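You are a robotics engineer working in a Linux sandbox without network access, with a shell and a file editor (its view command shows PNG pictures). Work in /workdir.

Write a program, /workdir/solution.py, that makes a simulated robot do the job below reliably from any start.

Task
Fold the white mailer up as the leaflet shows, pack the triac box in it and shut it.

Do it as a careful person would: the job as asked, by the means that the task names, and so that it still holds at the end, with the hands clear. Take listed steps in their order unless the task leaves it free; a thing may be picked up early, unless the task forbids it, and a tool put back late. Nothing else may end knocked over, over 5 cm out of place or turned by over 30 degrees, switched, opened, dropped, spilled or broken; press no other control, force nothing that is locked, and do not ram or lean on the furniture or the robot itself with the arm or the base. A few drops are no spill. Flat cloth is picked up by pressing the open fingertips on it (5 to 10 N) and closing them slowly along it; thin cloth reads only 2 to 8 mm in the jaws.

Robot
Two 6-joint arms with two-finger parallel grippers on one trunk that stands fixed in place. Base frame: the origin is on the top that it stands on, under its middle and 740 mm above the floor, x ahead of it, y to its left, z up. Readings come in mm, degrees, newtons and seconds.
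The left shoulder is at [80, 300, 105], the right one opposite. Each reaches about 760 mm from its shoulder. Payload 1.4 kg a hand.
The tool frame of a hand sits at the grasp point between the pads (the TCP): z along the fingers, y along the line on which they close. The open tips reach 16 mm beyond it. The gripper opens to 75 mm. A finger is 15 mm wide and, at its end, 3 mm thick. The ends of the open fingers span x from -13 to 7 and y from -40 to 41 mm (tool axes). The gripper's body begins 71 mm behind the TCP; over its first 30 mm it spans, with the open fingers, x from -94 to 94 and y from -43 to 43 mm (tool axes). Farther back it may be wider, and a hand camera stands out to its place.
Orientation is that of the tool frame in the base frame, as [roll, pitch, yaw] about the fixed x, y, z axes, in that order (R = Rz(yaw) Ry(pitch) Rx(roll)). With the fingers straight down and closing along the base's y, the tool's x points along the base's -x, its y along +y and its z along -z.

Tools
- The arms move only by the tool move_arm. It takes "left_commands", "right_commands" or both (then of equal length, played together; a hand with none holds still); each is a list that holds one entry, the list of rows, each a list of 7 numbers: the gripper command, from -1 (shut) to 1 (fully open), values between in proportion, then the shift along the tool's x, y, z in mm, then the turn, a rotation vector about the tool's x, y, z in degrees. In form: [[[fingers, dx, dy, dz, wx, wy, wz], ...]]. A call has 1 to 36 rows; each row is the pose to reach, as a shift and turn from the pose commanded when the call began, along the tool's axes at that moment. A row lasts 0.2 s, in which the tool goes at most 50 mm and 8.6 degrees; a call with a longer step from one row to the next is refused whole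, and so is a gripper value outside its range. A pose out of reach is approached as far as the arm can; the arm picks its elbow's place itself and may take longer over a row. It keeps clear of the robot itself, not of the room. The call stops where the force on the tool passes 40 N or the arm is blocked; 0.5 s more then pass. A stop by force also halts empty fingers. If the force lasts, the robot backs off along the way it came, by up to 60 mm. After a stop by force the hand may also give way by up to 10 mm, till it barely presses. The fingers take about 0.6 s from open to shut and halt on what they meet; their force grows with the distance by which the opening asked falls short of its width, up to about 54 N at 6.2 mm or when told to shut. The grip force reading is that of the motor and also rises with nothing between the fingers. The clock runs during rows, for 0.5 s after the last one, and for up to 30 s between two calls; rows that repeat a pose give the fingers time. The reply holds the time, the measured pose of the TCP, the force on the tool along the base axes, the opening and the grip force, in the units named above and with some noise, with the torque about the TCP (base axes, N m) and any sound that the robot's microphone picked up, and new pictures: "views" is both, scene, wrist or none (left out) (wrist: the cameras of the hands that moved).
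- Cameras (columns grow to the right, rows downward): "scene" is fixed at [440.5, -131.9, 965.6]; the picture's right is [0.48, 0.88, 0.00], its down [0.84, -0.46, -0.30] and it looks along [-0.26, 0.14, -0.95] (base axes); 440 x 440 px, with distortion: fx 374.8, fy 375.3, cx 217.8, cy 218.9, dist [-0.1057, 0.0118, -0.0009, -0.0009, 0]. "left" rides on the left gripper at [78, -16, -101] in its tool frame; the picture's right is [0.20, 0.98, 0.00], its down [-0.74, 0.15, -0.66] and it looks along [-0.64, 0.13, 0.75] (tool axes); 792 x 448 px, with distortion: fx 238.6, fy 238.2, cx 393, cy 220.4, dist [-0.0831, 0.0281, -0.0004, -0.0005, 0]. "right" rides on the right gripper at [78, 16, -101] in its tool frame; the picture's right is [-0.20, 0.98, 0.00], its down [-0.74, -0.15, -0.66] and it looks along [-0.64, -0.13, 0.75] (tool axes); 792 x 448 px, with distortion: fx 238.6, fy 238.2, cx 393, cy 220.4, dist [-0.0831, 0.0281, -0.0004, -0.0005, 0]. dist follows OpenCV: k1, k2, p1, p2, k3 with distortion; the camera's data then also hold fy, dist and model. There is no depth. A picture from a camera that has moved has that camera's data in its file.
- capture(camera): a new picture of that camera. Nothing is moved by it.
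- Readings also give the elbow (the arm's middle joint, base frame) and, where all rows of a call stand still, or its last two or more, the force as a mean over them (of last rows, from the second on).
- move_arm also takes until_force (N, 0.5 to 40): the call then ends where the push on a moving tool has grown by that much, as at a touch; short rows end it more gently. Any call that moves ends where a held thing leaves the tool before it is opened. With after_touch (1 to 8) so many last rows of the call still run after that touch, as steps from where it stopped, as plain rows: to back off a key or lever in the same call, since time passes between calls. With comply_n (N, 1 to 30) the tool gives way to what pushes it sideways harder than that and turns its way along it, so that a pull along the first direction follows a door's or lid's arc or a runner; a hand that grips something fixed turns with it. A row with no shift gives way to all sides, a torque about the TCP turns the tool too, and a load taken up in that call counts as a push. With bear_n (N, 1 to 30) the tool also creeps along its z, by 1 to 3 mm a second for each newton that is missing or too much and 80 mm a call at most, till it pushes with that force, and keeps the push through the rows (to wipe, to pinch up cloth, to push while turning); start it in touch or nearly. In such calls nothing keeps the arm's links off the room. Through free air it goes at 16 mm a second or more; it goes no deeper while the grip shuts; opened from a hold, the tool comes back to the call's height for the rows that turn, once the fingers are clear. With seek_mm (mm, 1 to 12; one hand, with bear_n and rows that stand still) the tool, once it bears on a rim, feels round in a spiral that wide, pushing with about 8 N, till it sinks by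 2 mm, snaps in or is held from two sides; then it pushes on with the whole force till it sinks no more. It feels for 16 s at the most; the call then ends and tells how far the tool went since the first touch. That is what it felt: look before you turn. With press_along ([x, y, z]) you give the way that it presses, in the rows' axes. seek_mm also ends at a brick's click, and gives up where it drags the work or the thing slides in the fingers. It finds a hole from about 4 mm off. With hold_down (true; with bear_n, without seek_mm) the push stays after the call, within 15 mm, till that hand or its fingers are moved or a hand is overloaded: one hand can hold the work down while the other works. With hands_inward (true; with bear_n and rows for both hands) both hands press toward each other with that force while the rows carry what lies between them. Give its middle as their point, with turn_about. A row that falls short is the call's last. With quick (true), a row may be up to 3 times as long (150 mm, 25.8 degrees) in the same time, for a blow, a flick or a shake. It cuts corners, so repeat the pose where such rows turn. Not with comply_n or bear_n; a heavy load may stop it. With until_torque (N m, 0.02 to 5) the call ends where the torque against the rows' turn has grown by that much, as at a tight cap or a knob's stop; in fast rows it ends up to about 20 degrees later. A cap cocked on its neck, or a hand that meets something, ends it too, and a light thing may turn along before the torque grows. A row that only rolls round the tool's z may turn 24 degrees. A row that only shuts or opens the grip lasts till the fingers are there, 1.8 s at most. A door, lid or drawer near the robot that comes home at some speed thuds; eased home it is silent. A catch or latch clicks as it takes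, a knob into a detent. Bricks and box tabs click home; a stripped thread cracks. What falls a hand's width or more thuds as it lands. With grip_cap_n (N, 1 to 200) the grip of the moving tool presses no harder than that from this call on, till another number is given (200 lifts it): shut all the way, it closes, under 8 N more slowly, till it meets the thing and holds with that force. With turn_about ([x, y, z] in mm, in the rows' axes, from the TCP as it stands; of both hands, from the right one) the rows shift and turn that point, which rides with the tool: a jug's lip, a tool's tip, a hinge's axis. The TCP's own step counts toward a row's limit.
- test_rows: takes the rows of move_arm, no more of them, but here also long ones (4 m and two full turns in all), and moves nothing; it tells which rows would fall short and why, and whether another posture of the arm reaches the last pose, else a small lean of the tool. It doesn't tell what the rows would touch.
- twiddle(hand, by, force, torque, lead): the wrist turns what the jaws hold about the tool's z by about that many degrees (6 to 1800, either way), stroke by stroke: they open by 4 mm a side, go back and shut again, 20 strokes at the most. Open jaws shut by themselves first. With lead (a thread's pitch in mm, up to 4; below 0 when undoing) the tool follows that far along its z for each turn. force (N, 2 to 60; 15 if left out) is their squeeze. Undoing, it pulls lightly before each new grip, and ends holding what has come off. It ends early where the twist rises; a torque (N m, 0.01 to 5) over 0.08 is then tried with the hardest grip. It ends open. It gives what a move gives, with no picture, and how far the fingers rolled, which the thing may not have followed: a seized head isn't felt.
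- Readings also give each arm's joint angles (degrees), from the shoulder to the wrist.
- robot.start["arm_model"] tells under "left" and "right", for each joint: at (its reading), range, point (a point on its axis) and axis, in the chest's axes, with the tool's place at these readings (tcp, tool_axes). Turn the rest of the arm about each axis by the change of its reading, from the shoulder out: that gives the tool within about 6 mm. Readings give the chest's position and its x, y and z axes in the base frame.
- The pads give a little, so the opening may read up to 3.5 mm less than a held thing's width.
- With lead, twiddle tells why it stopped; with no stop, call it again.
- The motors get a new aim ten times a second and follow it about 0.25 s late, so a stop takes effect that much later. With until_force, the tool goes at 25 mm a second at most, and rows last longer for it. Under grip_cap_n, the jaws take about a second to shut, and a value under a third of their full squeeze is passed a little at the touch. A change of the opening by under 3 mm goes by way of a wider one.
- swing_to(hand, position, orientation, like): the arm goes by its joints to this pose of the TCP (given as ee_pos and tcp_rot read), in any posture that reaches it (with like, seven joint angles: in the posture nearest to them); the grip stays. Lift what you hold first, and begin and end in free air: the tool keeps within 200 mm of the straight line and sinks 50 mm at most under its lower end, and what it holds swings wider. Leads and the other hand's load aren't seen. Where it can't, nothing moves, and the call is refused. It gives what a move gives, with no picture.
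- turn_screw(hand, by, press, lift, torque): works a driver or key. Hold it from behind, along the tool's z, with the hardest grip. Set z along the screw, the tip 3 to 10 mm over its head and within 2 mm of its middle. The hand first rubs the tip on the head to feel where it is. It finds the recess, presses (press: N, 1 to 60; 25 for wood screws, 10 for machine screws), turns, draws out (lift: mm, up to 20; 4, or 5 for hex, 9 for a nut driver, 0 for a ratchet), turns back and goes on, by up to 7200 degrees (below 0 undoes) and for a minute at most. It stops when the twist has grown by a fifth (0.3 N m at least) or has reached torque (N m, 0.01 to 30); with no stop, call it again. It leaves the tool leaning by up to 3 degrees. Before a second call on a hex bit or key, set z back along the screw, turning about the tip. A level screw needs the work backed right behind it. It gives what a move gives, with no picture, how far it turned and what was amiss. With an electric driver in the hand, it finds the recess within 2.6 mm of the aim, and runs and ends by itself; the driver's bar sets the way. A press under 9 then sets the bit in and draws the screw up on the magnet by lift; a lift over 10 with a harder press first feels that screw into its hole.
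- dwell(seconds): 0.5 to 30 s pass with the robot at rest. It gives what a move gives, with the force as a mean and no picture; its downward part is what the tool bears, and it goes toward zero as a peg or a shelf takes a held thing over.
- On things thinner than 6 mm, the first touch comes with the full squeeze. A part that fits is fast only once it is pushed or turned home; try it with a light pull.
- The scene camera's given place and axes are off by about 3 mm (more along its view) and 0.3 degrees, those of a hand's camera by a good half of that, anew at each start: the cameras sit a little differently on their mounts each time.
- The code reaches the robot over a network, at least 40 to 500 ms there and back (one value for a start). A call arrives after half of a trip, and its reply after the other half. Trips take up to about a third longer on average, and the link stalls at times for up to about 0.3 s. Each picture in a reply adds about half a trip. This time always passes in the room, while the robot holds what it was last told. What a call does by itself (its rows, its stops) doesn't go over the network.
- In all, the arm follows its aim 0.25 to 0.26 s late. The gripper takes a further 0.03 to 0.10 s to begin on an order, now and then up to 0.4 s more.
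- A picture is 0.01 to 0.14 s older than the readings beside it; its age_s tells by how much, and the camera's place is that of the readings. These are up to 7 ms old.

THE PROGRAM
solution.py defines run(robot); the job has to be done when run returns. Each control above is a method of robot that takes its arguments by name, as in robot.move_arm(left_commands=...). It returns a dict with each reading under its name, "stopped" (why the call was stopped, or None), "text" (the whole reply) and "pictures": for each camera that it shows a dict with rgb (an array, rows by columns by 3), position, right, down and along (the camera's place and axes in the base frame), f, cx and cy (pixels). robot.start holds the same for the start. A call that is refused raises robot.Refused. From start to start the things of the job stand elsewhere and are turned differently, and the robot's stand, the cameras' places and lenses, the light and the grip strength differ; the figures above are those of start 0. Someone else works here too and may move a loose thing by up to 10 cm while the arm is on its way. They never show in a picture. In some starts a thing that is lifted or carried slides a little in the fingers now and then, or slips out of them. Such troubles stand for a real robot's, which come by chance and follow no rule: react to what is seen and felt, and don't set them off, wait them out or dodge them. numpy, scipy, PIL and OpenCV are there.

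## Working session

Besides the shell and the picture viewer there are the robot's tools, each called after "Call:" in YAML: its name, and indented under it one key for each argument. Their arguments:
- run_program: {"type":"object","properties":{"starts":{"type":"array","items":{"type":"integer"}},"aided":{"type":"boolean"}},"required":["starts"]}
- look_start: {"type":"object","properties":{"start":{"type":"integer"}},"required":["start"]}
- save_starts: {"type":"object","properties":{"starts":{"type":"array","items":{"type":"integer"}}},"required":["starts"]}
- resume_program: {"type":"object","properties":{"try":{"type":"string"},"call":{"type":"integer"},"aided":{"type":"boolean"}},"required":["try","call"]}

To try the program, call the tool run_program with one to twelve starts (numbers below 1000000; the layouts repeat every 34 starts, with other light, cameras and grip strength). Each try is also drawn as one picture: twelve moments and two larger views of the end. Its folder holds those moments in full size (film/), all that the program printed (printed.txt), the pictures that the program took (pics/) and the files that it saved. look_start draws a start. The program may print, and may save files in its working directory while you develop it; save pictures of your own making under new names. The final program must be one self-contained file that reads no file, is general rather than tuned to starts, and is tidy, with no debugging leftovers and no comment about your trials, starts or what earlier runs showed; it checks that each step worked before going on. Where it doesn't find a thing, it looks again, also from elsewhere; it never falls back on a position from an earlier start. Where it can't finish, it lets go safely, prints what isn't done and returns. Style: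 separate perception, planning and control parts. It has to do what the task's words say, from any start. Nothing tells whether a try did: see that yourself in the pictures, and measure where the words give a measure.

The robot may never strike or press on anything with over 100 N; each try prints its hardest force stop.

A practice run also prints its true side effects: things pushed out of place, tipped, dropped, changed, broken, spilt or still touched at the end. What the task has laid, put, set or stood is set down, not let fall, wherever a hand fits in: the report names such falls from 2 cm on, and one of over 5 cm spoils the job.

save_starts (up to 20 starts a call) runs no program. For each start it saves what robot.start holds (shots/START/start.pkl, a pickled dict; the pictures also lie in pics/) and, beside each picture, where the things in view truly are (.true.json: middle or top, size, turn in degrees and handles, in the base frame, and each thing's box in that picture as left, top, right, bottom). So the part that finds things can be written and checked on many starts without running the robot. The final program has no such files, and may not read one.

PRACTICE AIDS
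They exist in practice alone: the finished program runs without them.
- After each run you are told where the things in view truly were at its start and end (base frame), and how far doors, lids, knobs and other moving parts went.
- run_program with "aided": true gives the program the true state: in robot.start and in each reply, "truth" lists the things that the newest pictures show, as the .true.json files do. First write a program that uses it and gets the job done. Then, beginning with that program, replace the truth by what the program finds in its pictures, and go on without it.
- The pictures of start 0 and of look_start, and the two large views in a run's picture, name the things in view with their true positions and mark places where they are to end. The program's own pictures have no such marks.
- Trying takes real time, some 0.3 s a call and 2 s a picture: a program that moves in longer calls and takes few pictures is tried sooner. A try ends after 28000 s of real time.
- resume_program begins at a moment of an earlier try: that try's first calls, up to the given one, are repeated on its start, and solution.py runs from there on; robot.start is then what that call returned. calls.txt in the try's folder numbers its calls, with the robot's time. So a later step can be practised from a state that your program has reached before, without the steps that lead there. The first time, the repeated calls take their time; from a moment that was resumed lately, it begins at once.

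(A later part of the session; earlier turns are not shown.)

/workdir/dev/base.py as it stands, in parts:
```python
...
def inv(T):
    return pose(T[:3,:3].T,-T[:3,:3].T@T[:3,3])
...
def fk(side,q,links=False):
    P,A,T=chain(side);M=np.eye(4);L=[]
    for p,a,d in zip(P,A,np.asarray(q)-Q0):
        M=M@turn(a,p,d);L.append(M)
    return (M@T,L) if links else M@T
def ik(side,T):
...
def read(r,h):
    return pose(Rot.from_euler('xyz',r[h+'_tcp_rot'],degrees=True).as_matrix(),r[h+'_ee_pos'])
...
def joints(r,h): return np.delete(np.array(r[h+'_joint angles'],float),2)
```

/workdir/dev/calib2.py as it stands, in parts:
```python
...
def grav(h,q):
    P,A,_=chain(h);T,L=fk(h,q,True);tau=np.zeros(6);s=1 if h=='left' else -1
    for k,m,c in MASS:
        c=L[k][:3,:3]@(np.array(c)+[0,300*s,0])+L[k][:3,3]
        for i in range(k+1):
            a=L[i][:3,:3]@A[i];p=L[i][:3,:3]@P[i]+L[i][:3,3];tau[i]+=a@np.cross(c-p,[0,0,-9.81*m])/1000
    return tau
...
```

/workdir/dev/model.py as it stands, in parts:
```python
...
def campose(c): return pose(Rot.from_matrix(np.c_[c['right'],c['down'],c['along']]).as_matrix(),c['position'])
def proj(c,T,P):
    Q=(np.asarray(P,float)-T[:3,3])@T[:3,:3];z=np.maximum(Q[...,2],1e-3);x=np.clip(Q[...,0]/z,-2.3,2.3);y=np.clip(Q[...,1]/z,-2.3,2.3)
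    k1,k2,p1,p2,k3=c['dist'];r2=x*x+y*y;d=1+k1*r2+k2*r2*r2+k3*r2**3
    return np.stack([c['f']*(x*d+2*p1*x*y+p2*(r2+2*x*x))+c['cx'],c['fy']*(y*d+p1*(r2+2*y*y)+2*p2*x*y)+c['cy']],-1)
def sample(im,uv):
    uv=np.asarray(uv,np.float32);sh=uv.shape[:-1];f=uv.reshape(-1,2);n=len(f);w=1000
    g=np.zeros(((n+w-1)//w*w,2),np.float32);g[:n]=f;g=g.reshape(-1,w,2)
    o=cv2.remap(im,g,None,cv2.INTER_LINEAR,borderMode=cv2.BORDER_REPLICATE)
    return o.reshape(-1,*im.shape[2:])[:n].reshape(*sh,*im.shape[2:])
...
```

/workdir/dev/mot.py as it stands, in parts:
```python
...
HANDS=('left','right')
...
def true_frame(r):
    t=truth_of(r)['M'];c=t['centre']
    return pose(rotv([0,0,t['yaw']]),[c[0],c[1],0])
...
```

```bash
cd /workdir; python - <<'E'
import cv2,numpy as np,glob
f=['runs/037_start33/fit%d.png'%i for i in (190,194,207,211,224)]+['runs/041_start33/fit%d.png'%i for i in (234,239,247)]+['shots/31/pics/000_scene.png']
ims=[]
for x in f:
    im=cv2.imread(x)
    if 'scene' in x: im=cv2.copyMakeBorder(im,4,4,176,176,0)
    cv2.putText(im,x[5:8]+x[-7:-4],(5,25),0,.9,(0,0,255),2);ims.append(cv2.resize(im,None,fx=2/3,fy=2/3,interpolation=cv2.INTER_AREA))
cv2.imwrite('v/a.png',np.vstack([np.hstack(ims[i:i+3]) for i in range(0,len(ims),3)]))
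E
cat runs/041_start33/out.txt | cut -c1-130; python -c "
import pickle;s=pickle.load(open('shots/0/start.pkl','rb'));print([k for k in s]);print({k:(v if k!='rgb' else v.shape) for k,v in s['pictures']['left'].items()})"
```

```text
start #232 M0,0,0°t0| F90 L-6 T61 lfe89 lbe90 rbe90 lo89 lt83 rt81 li96 ri98 lw99 rw101  
look left 200 344 [ 1.2  1.  -2.4]
touch #236 l[86 -14 54] e[2 0 3] F[3 0 7] w0 M0,0,0°t0| B83  
press #237 l[83 -14 56] e[-1 0 5] F[2 1 18] w0 M0,0,0°t0| lt85 li94  
look right 93 112 [ 6.  -3.8 -2. ]
touch #241 r[-26 28 161] e[-1 1 0] F[1 1 1] w34 M0,0,0°t0| B92 L2 T67 lt94 li86  
L10T76#242 r[-27 5 152] e[-2 0 2] F[0 2 4] w34 M0,0,0°t0| L15 T74  
      [ 2.2 -0.7] [0.5 0.1]
L18T86#243 r[-27 -7 142] e[-2 1 4] F[0 0 4] w35 M0,0,0°t0| T95  
      [ 2.8 -1.5] [1.2 0.3]
L26T96#244 r[-28 -10 129] e[-3 8 4] F[0 0 4] w35 M0,0,0°t0| L18 T113 ro90  
      [-2.3 -5.1] [0.7 1.1]
L34T106#245 r[-28 -17 117] e[-3 8 6] F[-1 0 5] w35 M0,0,0°t0| L26 T119  
      [-1.5 -5.7] [0.3 2. ]
L41T113#246 r[-29 -20 102] e[-4 9 3] F[0 -1 5] w35 M0,0,0°t0| L34 T129  
look right 54 85 [6.1 2.5 2.6]
      [-10.7  -2. ] [-2.  2.]
L47T116#248 r[-24 -25 90] e[1 7 -1] F[-1 2 3] w35 M0,0,0°t0| L41  
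      [-7.2 -1.5] [-2.  2.]
L52T117#249 r[-24 -29 83] e[1 7 -1] F[-1 1 3] w35 M0,0,0°t0| L46  
      [-6.5 -1.2] [-2.  2.]
L57T117#250 r[-24 -32 76] e[1 6 0] F[-2 0 3] w35 M0,0,0°t0| L52  
      [-5.9 -1.3] [-2.  2.]
L63T116#251 r[-23 -35 67] e[2 6 0] F[0 1 3] w35 M0,0,0°t0| L59  
      [-5.9 -0.9] [-2.  2.]
L68T114#252 r[-23 -36 59] e[2 6 1] F[-1 1 3] w35 M0,0,0°t0| L64 T127  
      [-6.3 -0.8] [-2.  2.]
L73T110#253 r[-23 -38 53] e[2 7 3] F[-2 2 2] w35 M0,0,0°t0| L69  
      [-7.2 -1.8] [-2.  2.]
turn #254 r[-26 -24 64] e[-1 2 -1] F[0 0 1] w44 M0,0,0°t0| F87 L80 T96  
shut #255 r[-23 -28 51] e[2 0 -1] F[0 1 8] w44 M0,0,0°t0| L91 T88  
press #256 r[-25 -28 53] e[0 0 1] F[0 0 13] w44 M0,0,0°t0|  
off #258 r[-23 -27 77] e[2 1 -5] F[0 0 -2] w44 M1,0,0°t0|  
wait #259 r[-23 -27 77] e[2 1 -5] F[1 0 0] w44 M1,0,0°t0|  
['stopped', 'text', 'clock', 'left_ee_pos', 'left_tcp_rot', 'left_force', 'left_torque', 'left_grip_width', 'left_grasp_force', 'left_joint angles', 'left_elbow', 'right_ee_pos', 'right_tcp_rot', 'right_force', 'right_torque', 'right_grip_width', 'right_grasp_force', 'right_joint angles', 'right_elbow', 'chest position', 'chest axes', 'pictures', 'arm_model']
{'position': array([322.9, 281. , 216.5]), 'right': array([-0.2038,  0.979 , -0.0013]), 'down': array([0.7453, 0.1559, 0.6481]), 'along': array([ 0.6347,  0.1312, -0.7615]), 'f': 238.6, 'cx': 393.0, 'cy': 220.4, 'fy': 238.2, 'dist': array([-0.0831,  0.0281, -0.0004, -0.0005,  0.    ]), 'model': 'radial', 'age_s': 0.106, 'rgb': (448, 792, 3)}
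```

View /workdir/v/a.png

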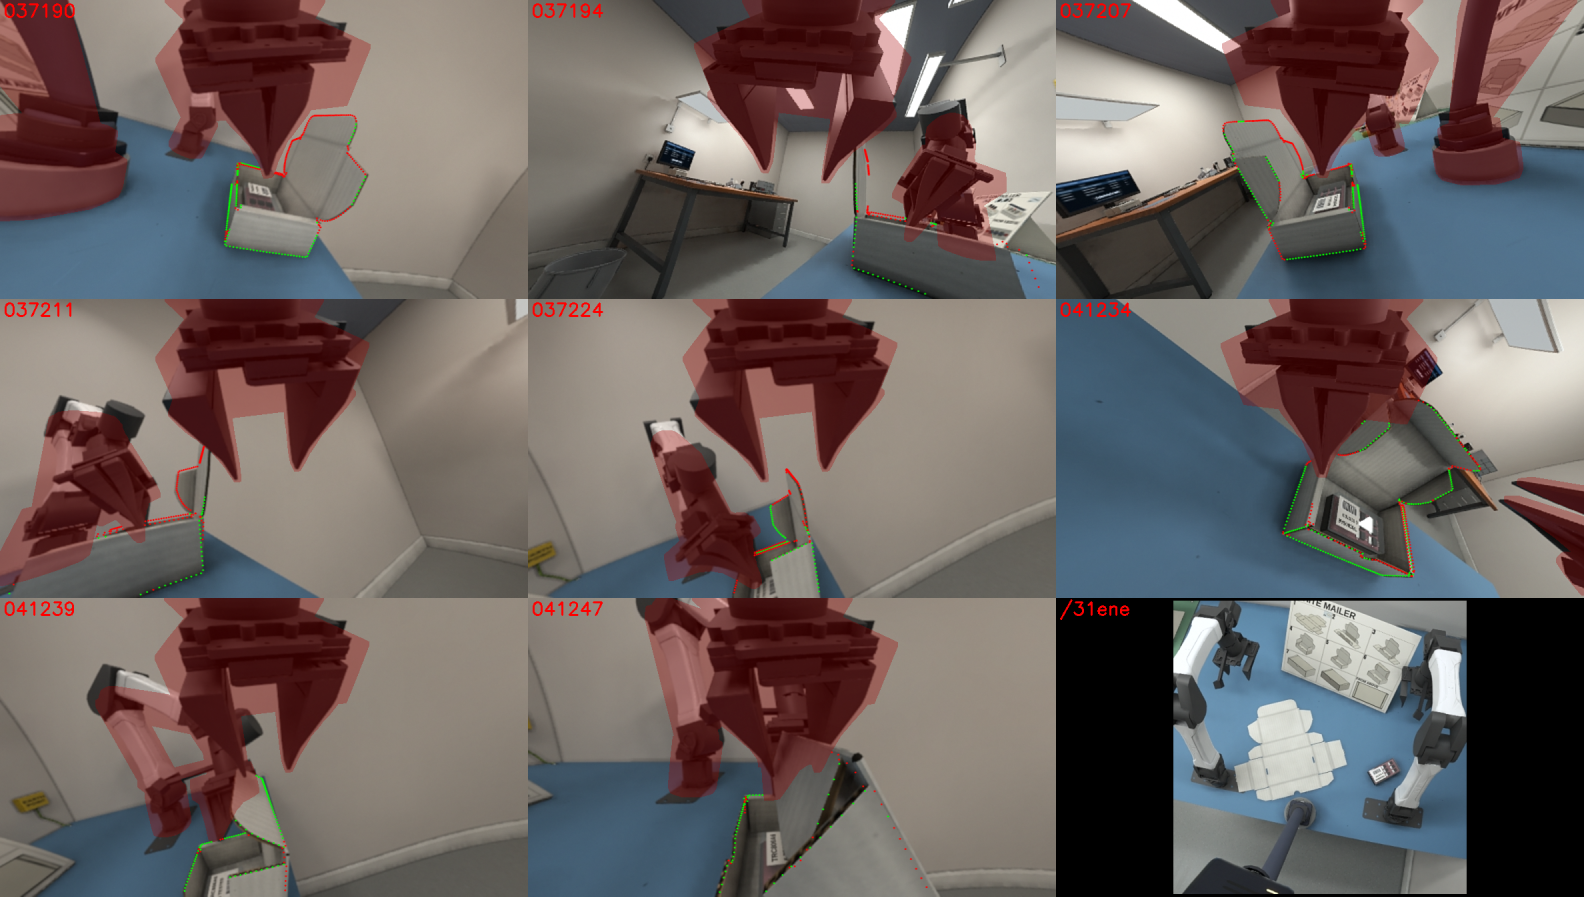

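```bash
cd /workdir; python - <<'E'
import sys,json; sys.path.insert(0,'dev')
from mot import *
from model import *
np.set_printoptions(precision=2)
R=[];worst=0
for n in range(40):
    s=pickle.load(open(f'shots/{n}/start.pkl','rb'));c=s['pictures']['scene']
    for h in HANDS: worst=max(worst,abs(ik(h,read(s,h))-joints(s,h)).max())
    s['truth']=json.load(open(f'shots/{n}/pics/000_scene.true.json'))['things'];M=true_frame(s)
    L=np.log(c['rgb'].astype(np.float32)+12);T=campose(c)
    g=np.array([[x,y,3] for x in range(-80,81,10) for y in range(-90,180,10)],float)@M[:3,:3].T+M[:3,3]
    v=sample(L,proj(c,T,g));v=v[v[:,0]>np.percentile(v[:,0],60)];card=np.median(v,0)
    g=np.array([[x,y,0] for x in range(0,280,10) for y in range(-450,400,10)],float);v=sample(L,proj(c,T,g));t=v[:,2]-v[:,0];v=v[t>card[2]-card[0]+.25];t=v[:,2]-v[:,0]
    R.append([card[2]-card[0],*np.percentile(t,[5,50,95]),np.median(v[:,1]-v[:,0]),np.exp(card[0])-12,np.median(np.exp(v[:,2]))-12,c['f'],c['position'][2]])
R=np.array(R);print(worst);print(R.min(0));print(np.median(R,0));print(R.max(0));print(np.sort(R[:,2]-R[:,0]))
for n in (0,34,1,35,5,39):
    s=pickle.load(open(f'shots/{n}/start.pkl','rb'));print(n,s['pictures']['scene']['position'],s['pictures']['left']['f'],s['left_ee_pos'],s['right_ee_pos'],(inv(read(s,'left'))@campose(s['pictures']['left']))[:3,3])
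E
```

```text
0.16113517769464636
[ -0.25   0.16   0.27   0.29   0.18 136.37  85.64 343.5  586.6 ]
[ -0.06   0.34   0.47   0.49   0.28 178.51 124.09 503.1  963.85]
[   0.08    0.47    0.61    0.63    0.37  217.9   157.3   531.1  1441.7 ]
[0.5  0.51 0.51 0.51 0.51 0.52 0.52 0.52 0.52 0.52 0.52 0.53 0.53 0.53 0.53 0.53 0.53 0.53 0.54 0.54 0.54 0.54 0.54 0.54 0.54 0.54 0.54 0.54 0.54 0.54 0.55 0.55 0.55
 0.55 0.55 0.55 0.55 0.55 0.56 0.56]
0 [ 440.5 -131.9  965.6] 238.6 [399.5, 296.6, 114.4] [397.2, -296.3, 126.1] [  77.84  -15.95 -101.1 ]
34 [557.8 365.3 822.8] 238.6 [399.2, 296.8, 114.4] [396.9, -296.3, 126.4] [  77.74  -15.85 -101.1 ]
1 [ 397.4 -368.7  934.5] 238.6 [397.4, 296.2, 112.3] [398.6, -296.5, 119.1] [  77.48  -16.2  -101.05]
35 [ 523.  -448.6  824.5] 238.6 [397.6, 296.4, 112.5] [398.7, -296.5, 119.2] [  77.28  -16.1  -101.15]
5 [  749.7 -1018.6  1240.5] 238.6 [398.5, 295.9, 113.7] [395.7, -296.7, 122.2] [  77.62  -15.51 -101.12]
39 [ 446.8 -853.1  944.4] 238.6 [398.9, 296.2, 113.4] [396.2, -296.9, 122.0] [  77.32  -16.21 -101.32]
```

```bash
mkdir -p /workdir/src; cd /workdir/src; cat > p1_geometry.py <<'E'
"""Fold the white mailer up, pack the triac box in it and shut it.

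The parts are geometry, perception, planning, control and the job itself.
Lengths are in mm, angles in degrees and forces in N.
"""
from collections import namedtuple

import cv2
import numpy as np
from scipy.ndimage import gaussian_filter1d
from scipy.spatial.transform import Rotation

# ======================================================================================
# Geometry: poses, the robot's shape and the mailer's pattern
# ======================================================================================

LEFT, RIGHT = -1, 1
SIDES = (LEFT, RIGHT)
HAND = {LEFT: "left", RIGHT: "right"}
X, Y, Z = np.eye(3)


def unit(vector):
    return np.asarray(vector, float) / np.linalg.norm(vector)


def cos_sin(angle):
    return np.cos(np.radians(angle)), np.sin(np.radians(angle))


def wrapped(angle):
    return (angle + 180) % 360 - 180


def turned(vector):
    """The rotation matrix of a rotation vector."""
    return cv2.Rodrigues(np.radians(np.asarray(vector, float)))[0]


def pose(rotation, place):
    result = np.eye(4)
    result[:3, :3], result[:3, 3] = rotation, place
    return result


def invert(frame):
    return pose(frame[:3, :3].T, -frame[:3, :3].T @ frame[:3, 3])


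def apply(frame, points):
    return np.asarray(points, float) @ frame[:3, :3].T + frame[:3, 3]


def about(axis, point, angle):
    rotation = turned(np.asarray(axis) * angle)
    return pose(rotation, point - rotation @ point)


def on_table(x, y, yaw):
    return pose(turned(Z * yaw), (x, y, 0))


def turn_between(start, end):
    return Rotation.from_matrix(start[:3, :3].T @ end[:3, :3]).as_rotvec(degrees=True)


def blend(start, end, share):
    rotation = start[:3, :3] @ turned(share * turn_between(start, end))
    return pose(rotation, start[:3, 3] + share * (end[:3, 3] - start[:3, 3]))


def block(xs, ys, zs):
    return np.array([(x, y, z) for x in xs for y in ys for z in zs], float)


def cylinder(start, end, radius):
    along = unit(np.subtract(end, start))
    across = radius * unit(np.cross(along, (0.3, 0.5, 0.8)))
    ring = np.array([turned(along * angle) @ across for angle in range(0, 360, 45)])
    return np.r_[ring + start, ring + end]


def inside(polygon, points):
    (x0, y0), (x1, y1) = polygon.T, np.roll(polygon, -1, 0).T
    x, y = points[:, :1], points[:, 1:2]
    crosses = ((y0 > y) != (y1 > y)) & (x < x0 + (x1 - x0) * (y - y0) / (y1 - y0 + 1e-9))
    return crosses.sum(1) % 2 == 1


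# ---- The arms -------------------------------------------------------------------------

JOINT_POINTS = np.array([(60, 0, 64), (80, 0, 105), (80, 0, 369),
                         (325, 0, 429), (399, 0, 429), (434, 0, 429)], float)
JOINT_REST = np.array([0, 0, 90, 0, 90, 0.0])
JOINT_LOW = np.array([-148, -88, 2, -88, 2, -118.0])
JOINT_HIGH = np.array([173, 118, 175, 88, 178, 118.0])
SERVO_GIVE = np.degrees(1 / np.array([80, 80, 80, 10, 10, 10.0]))  # degrees per N m, shown by the readings
GEAR_GIVE = np.array([0.06, 0.06, 0.06, 1, 1, 1])                  # degrees per N m, not shown by them
HAND_WEIGHT = 11.0
HAND_CENTRE = np.array([-30, 0, -110.0])
TIP = np.array([0, 0, 16.0])
FULLY_OPEN = 75.0
FINGER_SECTIONS = ((16, -7, 2.3), (-5, -25, 6), (-25, -42, 11.5), (-36, -58, 17), (-45, -93, 22), (-54, -93, 25))
POST = (((0, 0, 0), (0, 0, 35), 52), ((0, 0, 35), (0, 0, 75), 38), ((0, 0, 75), (-170, 0, 700), 22))

Posture = namedtuple("Posture", "tool points axes")


def posture(side, joints):
    """The tool's pose, and a point and the axis of each joint."""
    shift = -300 * side * Y
    frame, points, axes = np.eye(4), [], []
    for point, axis, angle in zip(JOINT_POINTS + shift, (side * Z, Y, Y, Y, -side * Z, side * X),
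                                  joints - JOINT_REST):
        points.append(apply(frame, point))
        axes.append(frame[:3, :3] @ axis)
        frame = frame @ about(axis, point, angle)
    return Posture(frame @ pose(turned(90 * Y), shift + (565.3, 0, 385)), np.array(points), np.array(axes))


def joints_for(side, tool):
    """The joint angles that give the tool this pose, with the elbow up."""
    wrist = apply(tool, (-44, 0, -166.3)) - (60, -300 * side, 105)
    yaw = np.degrees(np.arctan2(wrist[1], wrist[0]))
    local = turned(-yaw * Z) @ tool[:3, :3]
    swing = np.degrees(np.arcsin(np.clip(local[1, 2], -1, 1)))
    pitch = (np.degrees(np.arctan2(-local[2, 2], local[0, 2])) + 90) % 360 - 90
    jaws = (turned(pitch * Y) @ turned(swing * Z)).T @ local[:, 1]
    out = np.hypot(*wrist[:2]) - 20 - 74 * cos_sin(pitch)[0]
    up = wrist[2] + 74 * cos_sin(pitch)[1]
    upper, fore = 264, np.hypot(245, 60)
    bend = np.arccos(np.clip((out ** 2 + up ** 2 - upper ** 2 - fore ** 2) / (2 * upper * fore), -1, 1))
    shoulder = np.degrees(np.arctan2(out, up) - np.arctan2(fore * np.sin(bend), upper + fore * np.cos(bend)))
    elbow = np.degrees(bend + np.arctan2(60, 245))
    return np.array([side * yaw, shoulder, elbow, pitch + 90 - shoulder - elbow, 90 - side * swing,
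                     side * np.degrees(np.arctan2(jaws[2], jaws[1]))])


def joint_torques(arm, point, force):
    """What a force at a point of the tool makes of torque at the joints, in N m."""
    return np.cross(arm.axes, apply(arm.tool, point) - arm.points) @ force / 1000


def sag(side, joints):
    """How far the gears give under the weight of the hand."""
    return GEAR_GIVE * joint_torques(posture(side, joints), HAND_CENTRE, -HAND_WEIGHT * Z)


def hand_parts(side, width):
    """Convex parts of the fingers and the gripper's body, then of the camera, in the tool's axes."""
    fingers = [np.concatenate([block((back, 6.5), (sign * width / 2, sign * (width / 2 + thick)), (z,))
                               for z, back, thick in pair])
               for sign in SIDES for pair in zip(FINGER_SECTIONS, FINGER_SECTIONS[1:])]
    body = [block((-94, 10), (-43, 43), (-51, -80)), cylinder((-44, 0, -80), (-44, 0, -195), 35)]
    camera = [cylinder((74, 16 * side, -97), (98, 21 * side, -125), 22),
              cylinder((-15, 0, -125), (90, 16 * side, -122), 8)]
    return fingers + body, camera


def arm_links(arm):
    """The links as (start, end, radius), from the table to the wrist."""
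    points = [arm.points[0] * (1, 1, 0), *arm.points[1:5]]
    return list(zip(points, points[1:], (48, 42, 40, 36)))


# ---- The mailer -----------------------------------------------------------------------
# Its frame lies under the middle of its floor, with x along the length and y toward the lid.

CARD = 3.0
HALF_LENGTH, HALF_WIDTH, WALL_HEIGHT = 88.1, 51.5, 51.0
EAR_HINGE, WING_HINGE, LID_HINGE, FLAP_HINGE = 85.0, 76.7, 99.6, 199.0
SLOT = 81.75
TRIAC_SIZE = (100.0, 52.0, 28.0)

Panel = namedtuple("Panel", "parent hinge axis outline")


def panel(parent, hinge, axis, outline):
    return Panel(parent, np.array([*hinge, CARD / 2]), np.asarray(axis, float), np.array(outline, float))


def both_halves(points):
    return points + [(-x, y) for x, y in reversed(points)]


EAR = np.array([(85, 54.5), (129.5, 54.5), (132.5, 57.5), (132.5, 81.5), (108, 96.6), (85, 97.2)])
MIDDLE_PANELS = {
    "floor": panel(None, (0, 0), X, both_halves([(HALF_LENGTH, -HALF_WIDTH), (HALF_LENGTH, HALF_WIDTH)])),
    "front": panel("floor", (0, -HALF_WIDTH), -X,
                   both_halves([(3.4, -89.5), (8.9, -93.5), (11, -100), (85, -100), (85, -HALF_WIDTH)])),
    "back": panel("floor", (0, HALF_WIDTH), X, both_halves([(85, HALF_WIDTH), (85, LID_HINGE)])),
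    "lid": panel("back", (0, LID_HINGE), X, both_halves([(WING_HINGE, LID_HINGE), (WING_HINGE, FLAP_HINGE)])),
    "flap": panel("lid", (0, FLAP_HINGE), X,
                  both_halves([(72.5, FLAP_HINGE), (72.5, 223), (70, 232), (64, 239), (55, 241.5)])),
}
SIDE_PANELS = {
    "front ear": panel("front", (EAR_HINGE, 0), -Y, EAR * (1, -1)),
    "back ear": panel("back", (EAR_HINGE, 0), -Y, EAR),
    "outer wall": panel("floor", (HALF_LENGTH, 0), -Y,
                        [(HALF_LENGTH, -52.8), (136.2, -52.8), (136.2, 52.8), (HALF_LENGTH, 52.8)]),
    "wall top": panel("outer wall", (136.2, 0), -Y, [(136.2, -48), (143.2, -48), (143.2, 48), (136.2, 48)]),
    "inner wall": panel("wall top", (143.2, 0), -Y, [(143.2, -48), (189.5, -45.5), (189.5, 45.5), (143.2, 48)]),
    "wing": panel("lid", (WING_HINGE, 0), -Y,
                  [(WING_HINGE, 102.5), (82, 103), (90, 106.7), (97.5, 112.6), (104.3, 120.5), (110.3, 130.3),
                   (116.3, 144), (116.3, 178.5), (WING_HINGE, 193.3)]),
}
RIGHT_HALF = {**MIDDLE_PANELS, **SIDE_PANELS}


def own(side, name):
    """The full name of a panel on this side."""
    return f"{HAND[side]} {name}" if name in SIDE_PANELS else name


PANELS = {own(side, name): Panel(own(side, p.parent), p.hinge * (side, 1, 1), p.axis * (1, side, 1),
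                                 p.outline * (side, 1))
          for side in SIDES for name, p in RIGHT_HALF.items()}
NAMES = list(PANELS)
HINGES = NAMES[1:]


def panel_poses(angles, panels=PANELS):
    """The pose of each panel in the mailer's frame, for the given angles of its hinges."""
    poses = {}
    for name, p in panels.items():
        poses[name] = poses[p.parent] @ about(p.axis, p.hinge, angles.get(name, 0)) if p.parent else np.eye(4)
    return poses


def rides_on(name, hinge):
    return name is not None and (name == hinge or rides_on(PANELS[name].parent, hinge))


def rim_samples(spacing=4):
    """Points round all panels: (panel's number, point, direction, outward normal, whether the card is cut)."""
    samples = []
    for number, p in enumerate(PANELS.values()):
        for start, end in zip(p.outline, np.roll(p.outline, -1, 0)):
            count = max(1, round(np.linalg.norm(end - start) / spacing))
            points = start + np.outer((np.arange(count) + 0.5) / count, end - start)
            along = unit(end - start)
            outward = np.array([along[1], -along[0]])
            if inside(p.outline, points + 0.2 * outward).all():
                outward = -outward
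            joined = np.any([inside(other.outline, points + 0.3 * outward) for other in PANELS.values()], 0)
            samples += [(number, (*point, 0), (*along, 0), (*outward, 0), not hinge)
                        for point, hinge in zip(points, joined)]
    return [np.array(column) for column in zip(*samples)]


RIM = rim_samples()
RIDES = np.array([[rides_on(name, hinge) for hinge in HINGES] for name in NAMES])
E
cd /workdir; python - <<'E'
import sys; sys.path.insert(0,'dev'); sys.path.insert(0,'src')
import base,model,calib2, p1_geometry as g, numpy as np
np.set_printoptions(precision=3)
for side,h in g.HAND.items():
    for q in ([30,10,100,40,70,50.],[-20,30,80,-20,120,-70.],[50,-30,140,10,88,-50.]):
        q=np.array(q);print(abs(g.posture(side,q).tool-base.fk(h,q)).max().round(5),abs(g.joints_for(side,base.fk(h,q))-q).max().round(5),g.sag(side,q),calib2.grav(h,q)*g.GEAR_GIVE)
print(g.NAMES,len(g.RIM[0]),len(model.RIM),g.RIM[4].sum(),(model.RIM[:,7]<2).sum())
E
```

```text
0.0 0.0 [ 0.     0.231  0.201  0.592  0.279 -0.088] [ 0.     0.447  0.357  0.844  0.195 -0.016]
0.0 0.0 [0.    0.329 0.242 1.278 0.    0.145] [0.    0.658 0.402 1.581 0.    0.026]
0.0 0.0 [ 0.     0.15   0.237  1.195 -0.048  0.1  ] [ 0.     0.138  0.395  1.467 -0.     0.018]
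0.0 0.0 [ 0.     0.231  0.201  0.592  0.279 -0.088] [ 0.     0.447  0.357  0.844  0.195 -0.016]
0.0 0.0 [0.    0.329 0.242 1.278 0.    0.145] [0.    0.658 0.402 1.581 0.    0.026]
0.0 0.0 [ 0.     0.15   0.237  1.195 -0.048  0.1  ] [ 0.     0.138  0.395  1.467 -0.     0.018]
['floor', 'front', 'back', 'lid', 'flap', 'left front ear', 'left back ear', 'left outer wall', 'left wall top', 'left inner wall', 'left wing', 'right front ear', 'right back ear', 'right outer wall', 'right wall top', 'right inner wall', 'right wing'] 1256 1256 468 468
```

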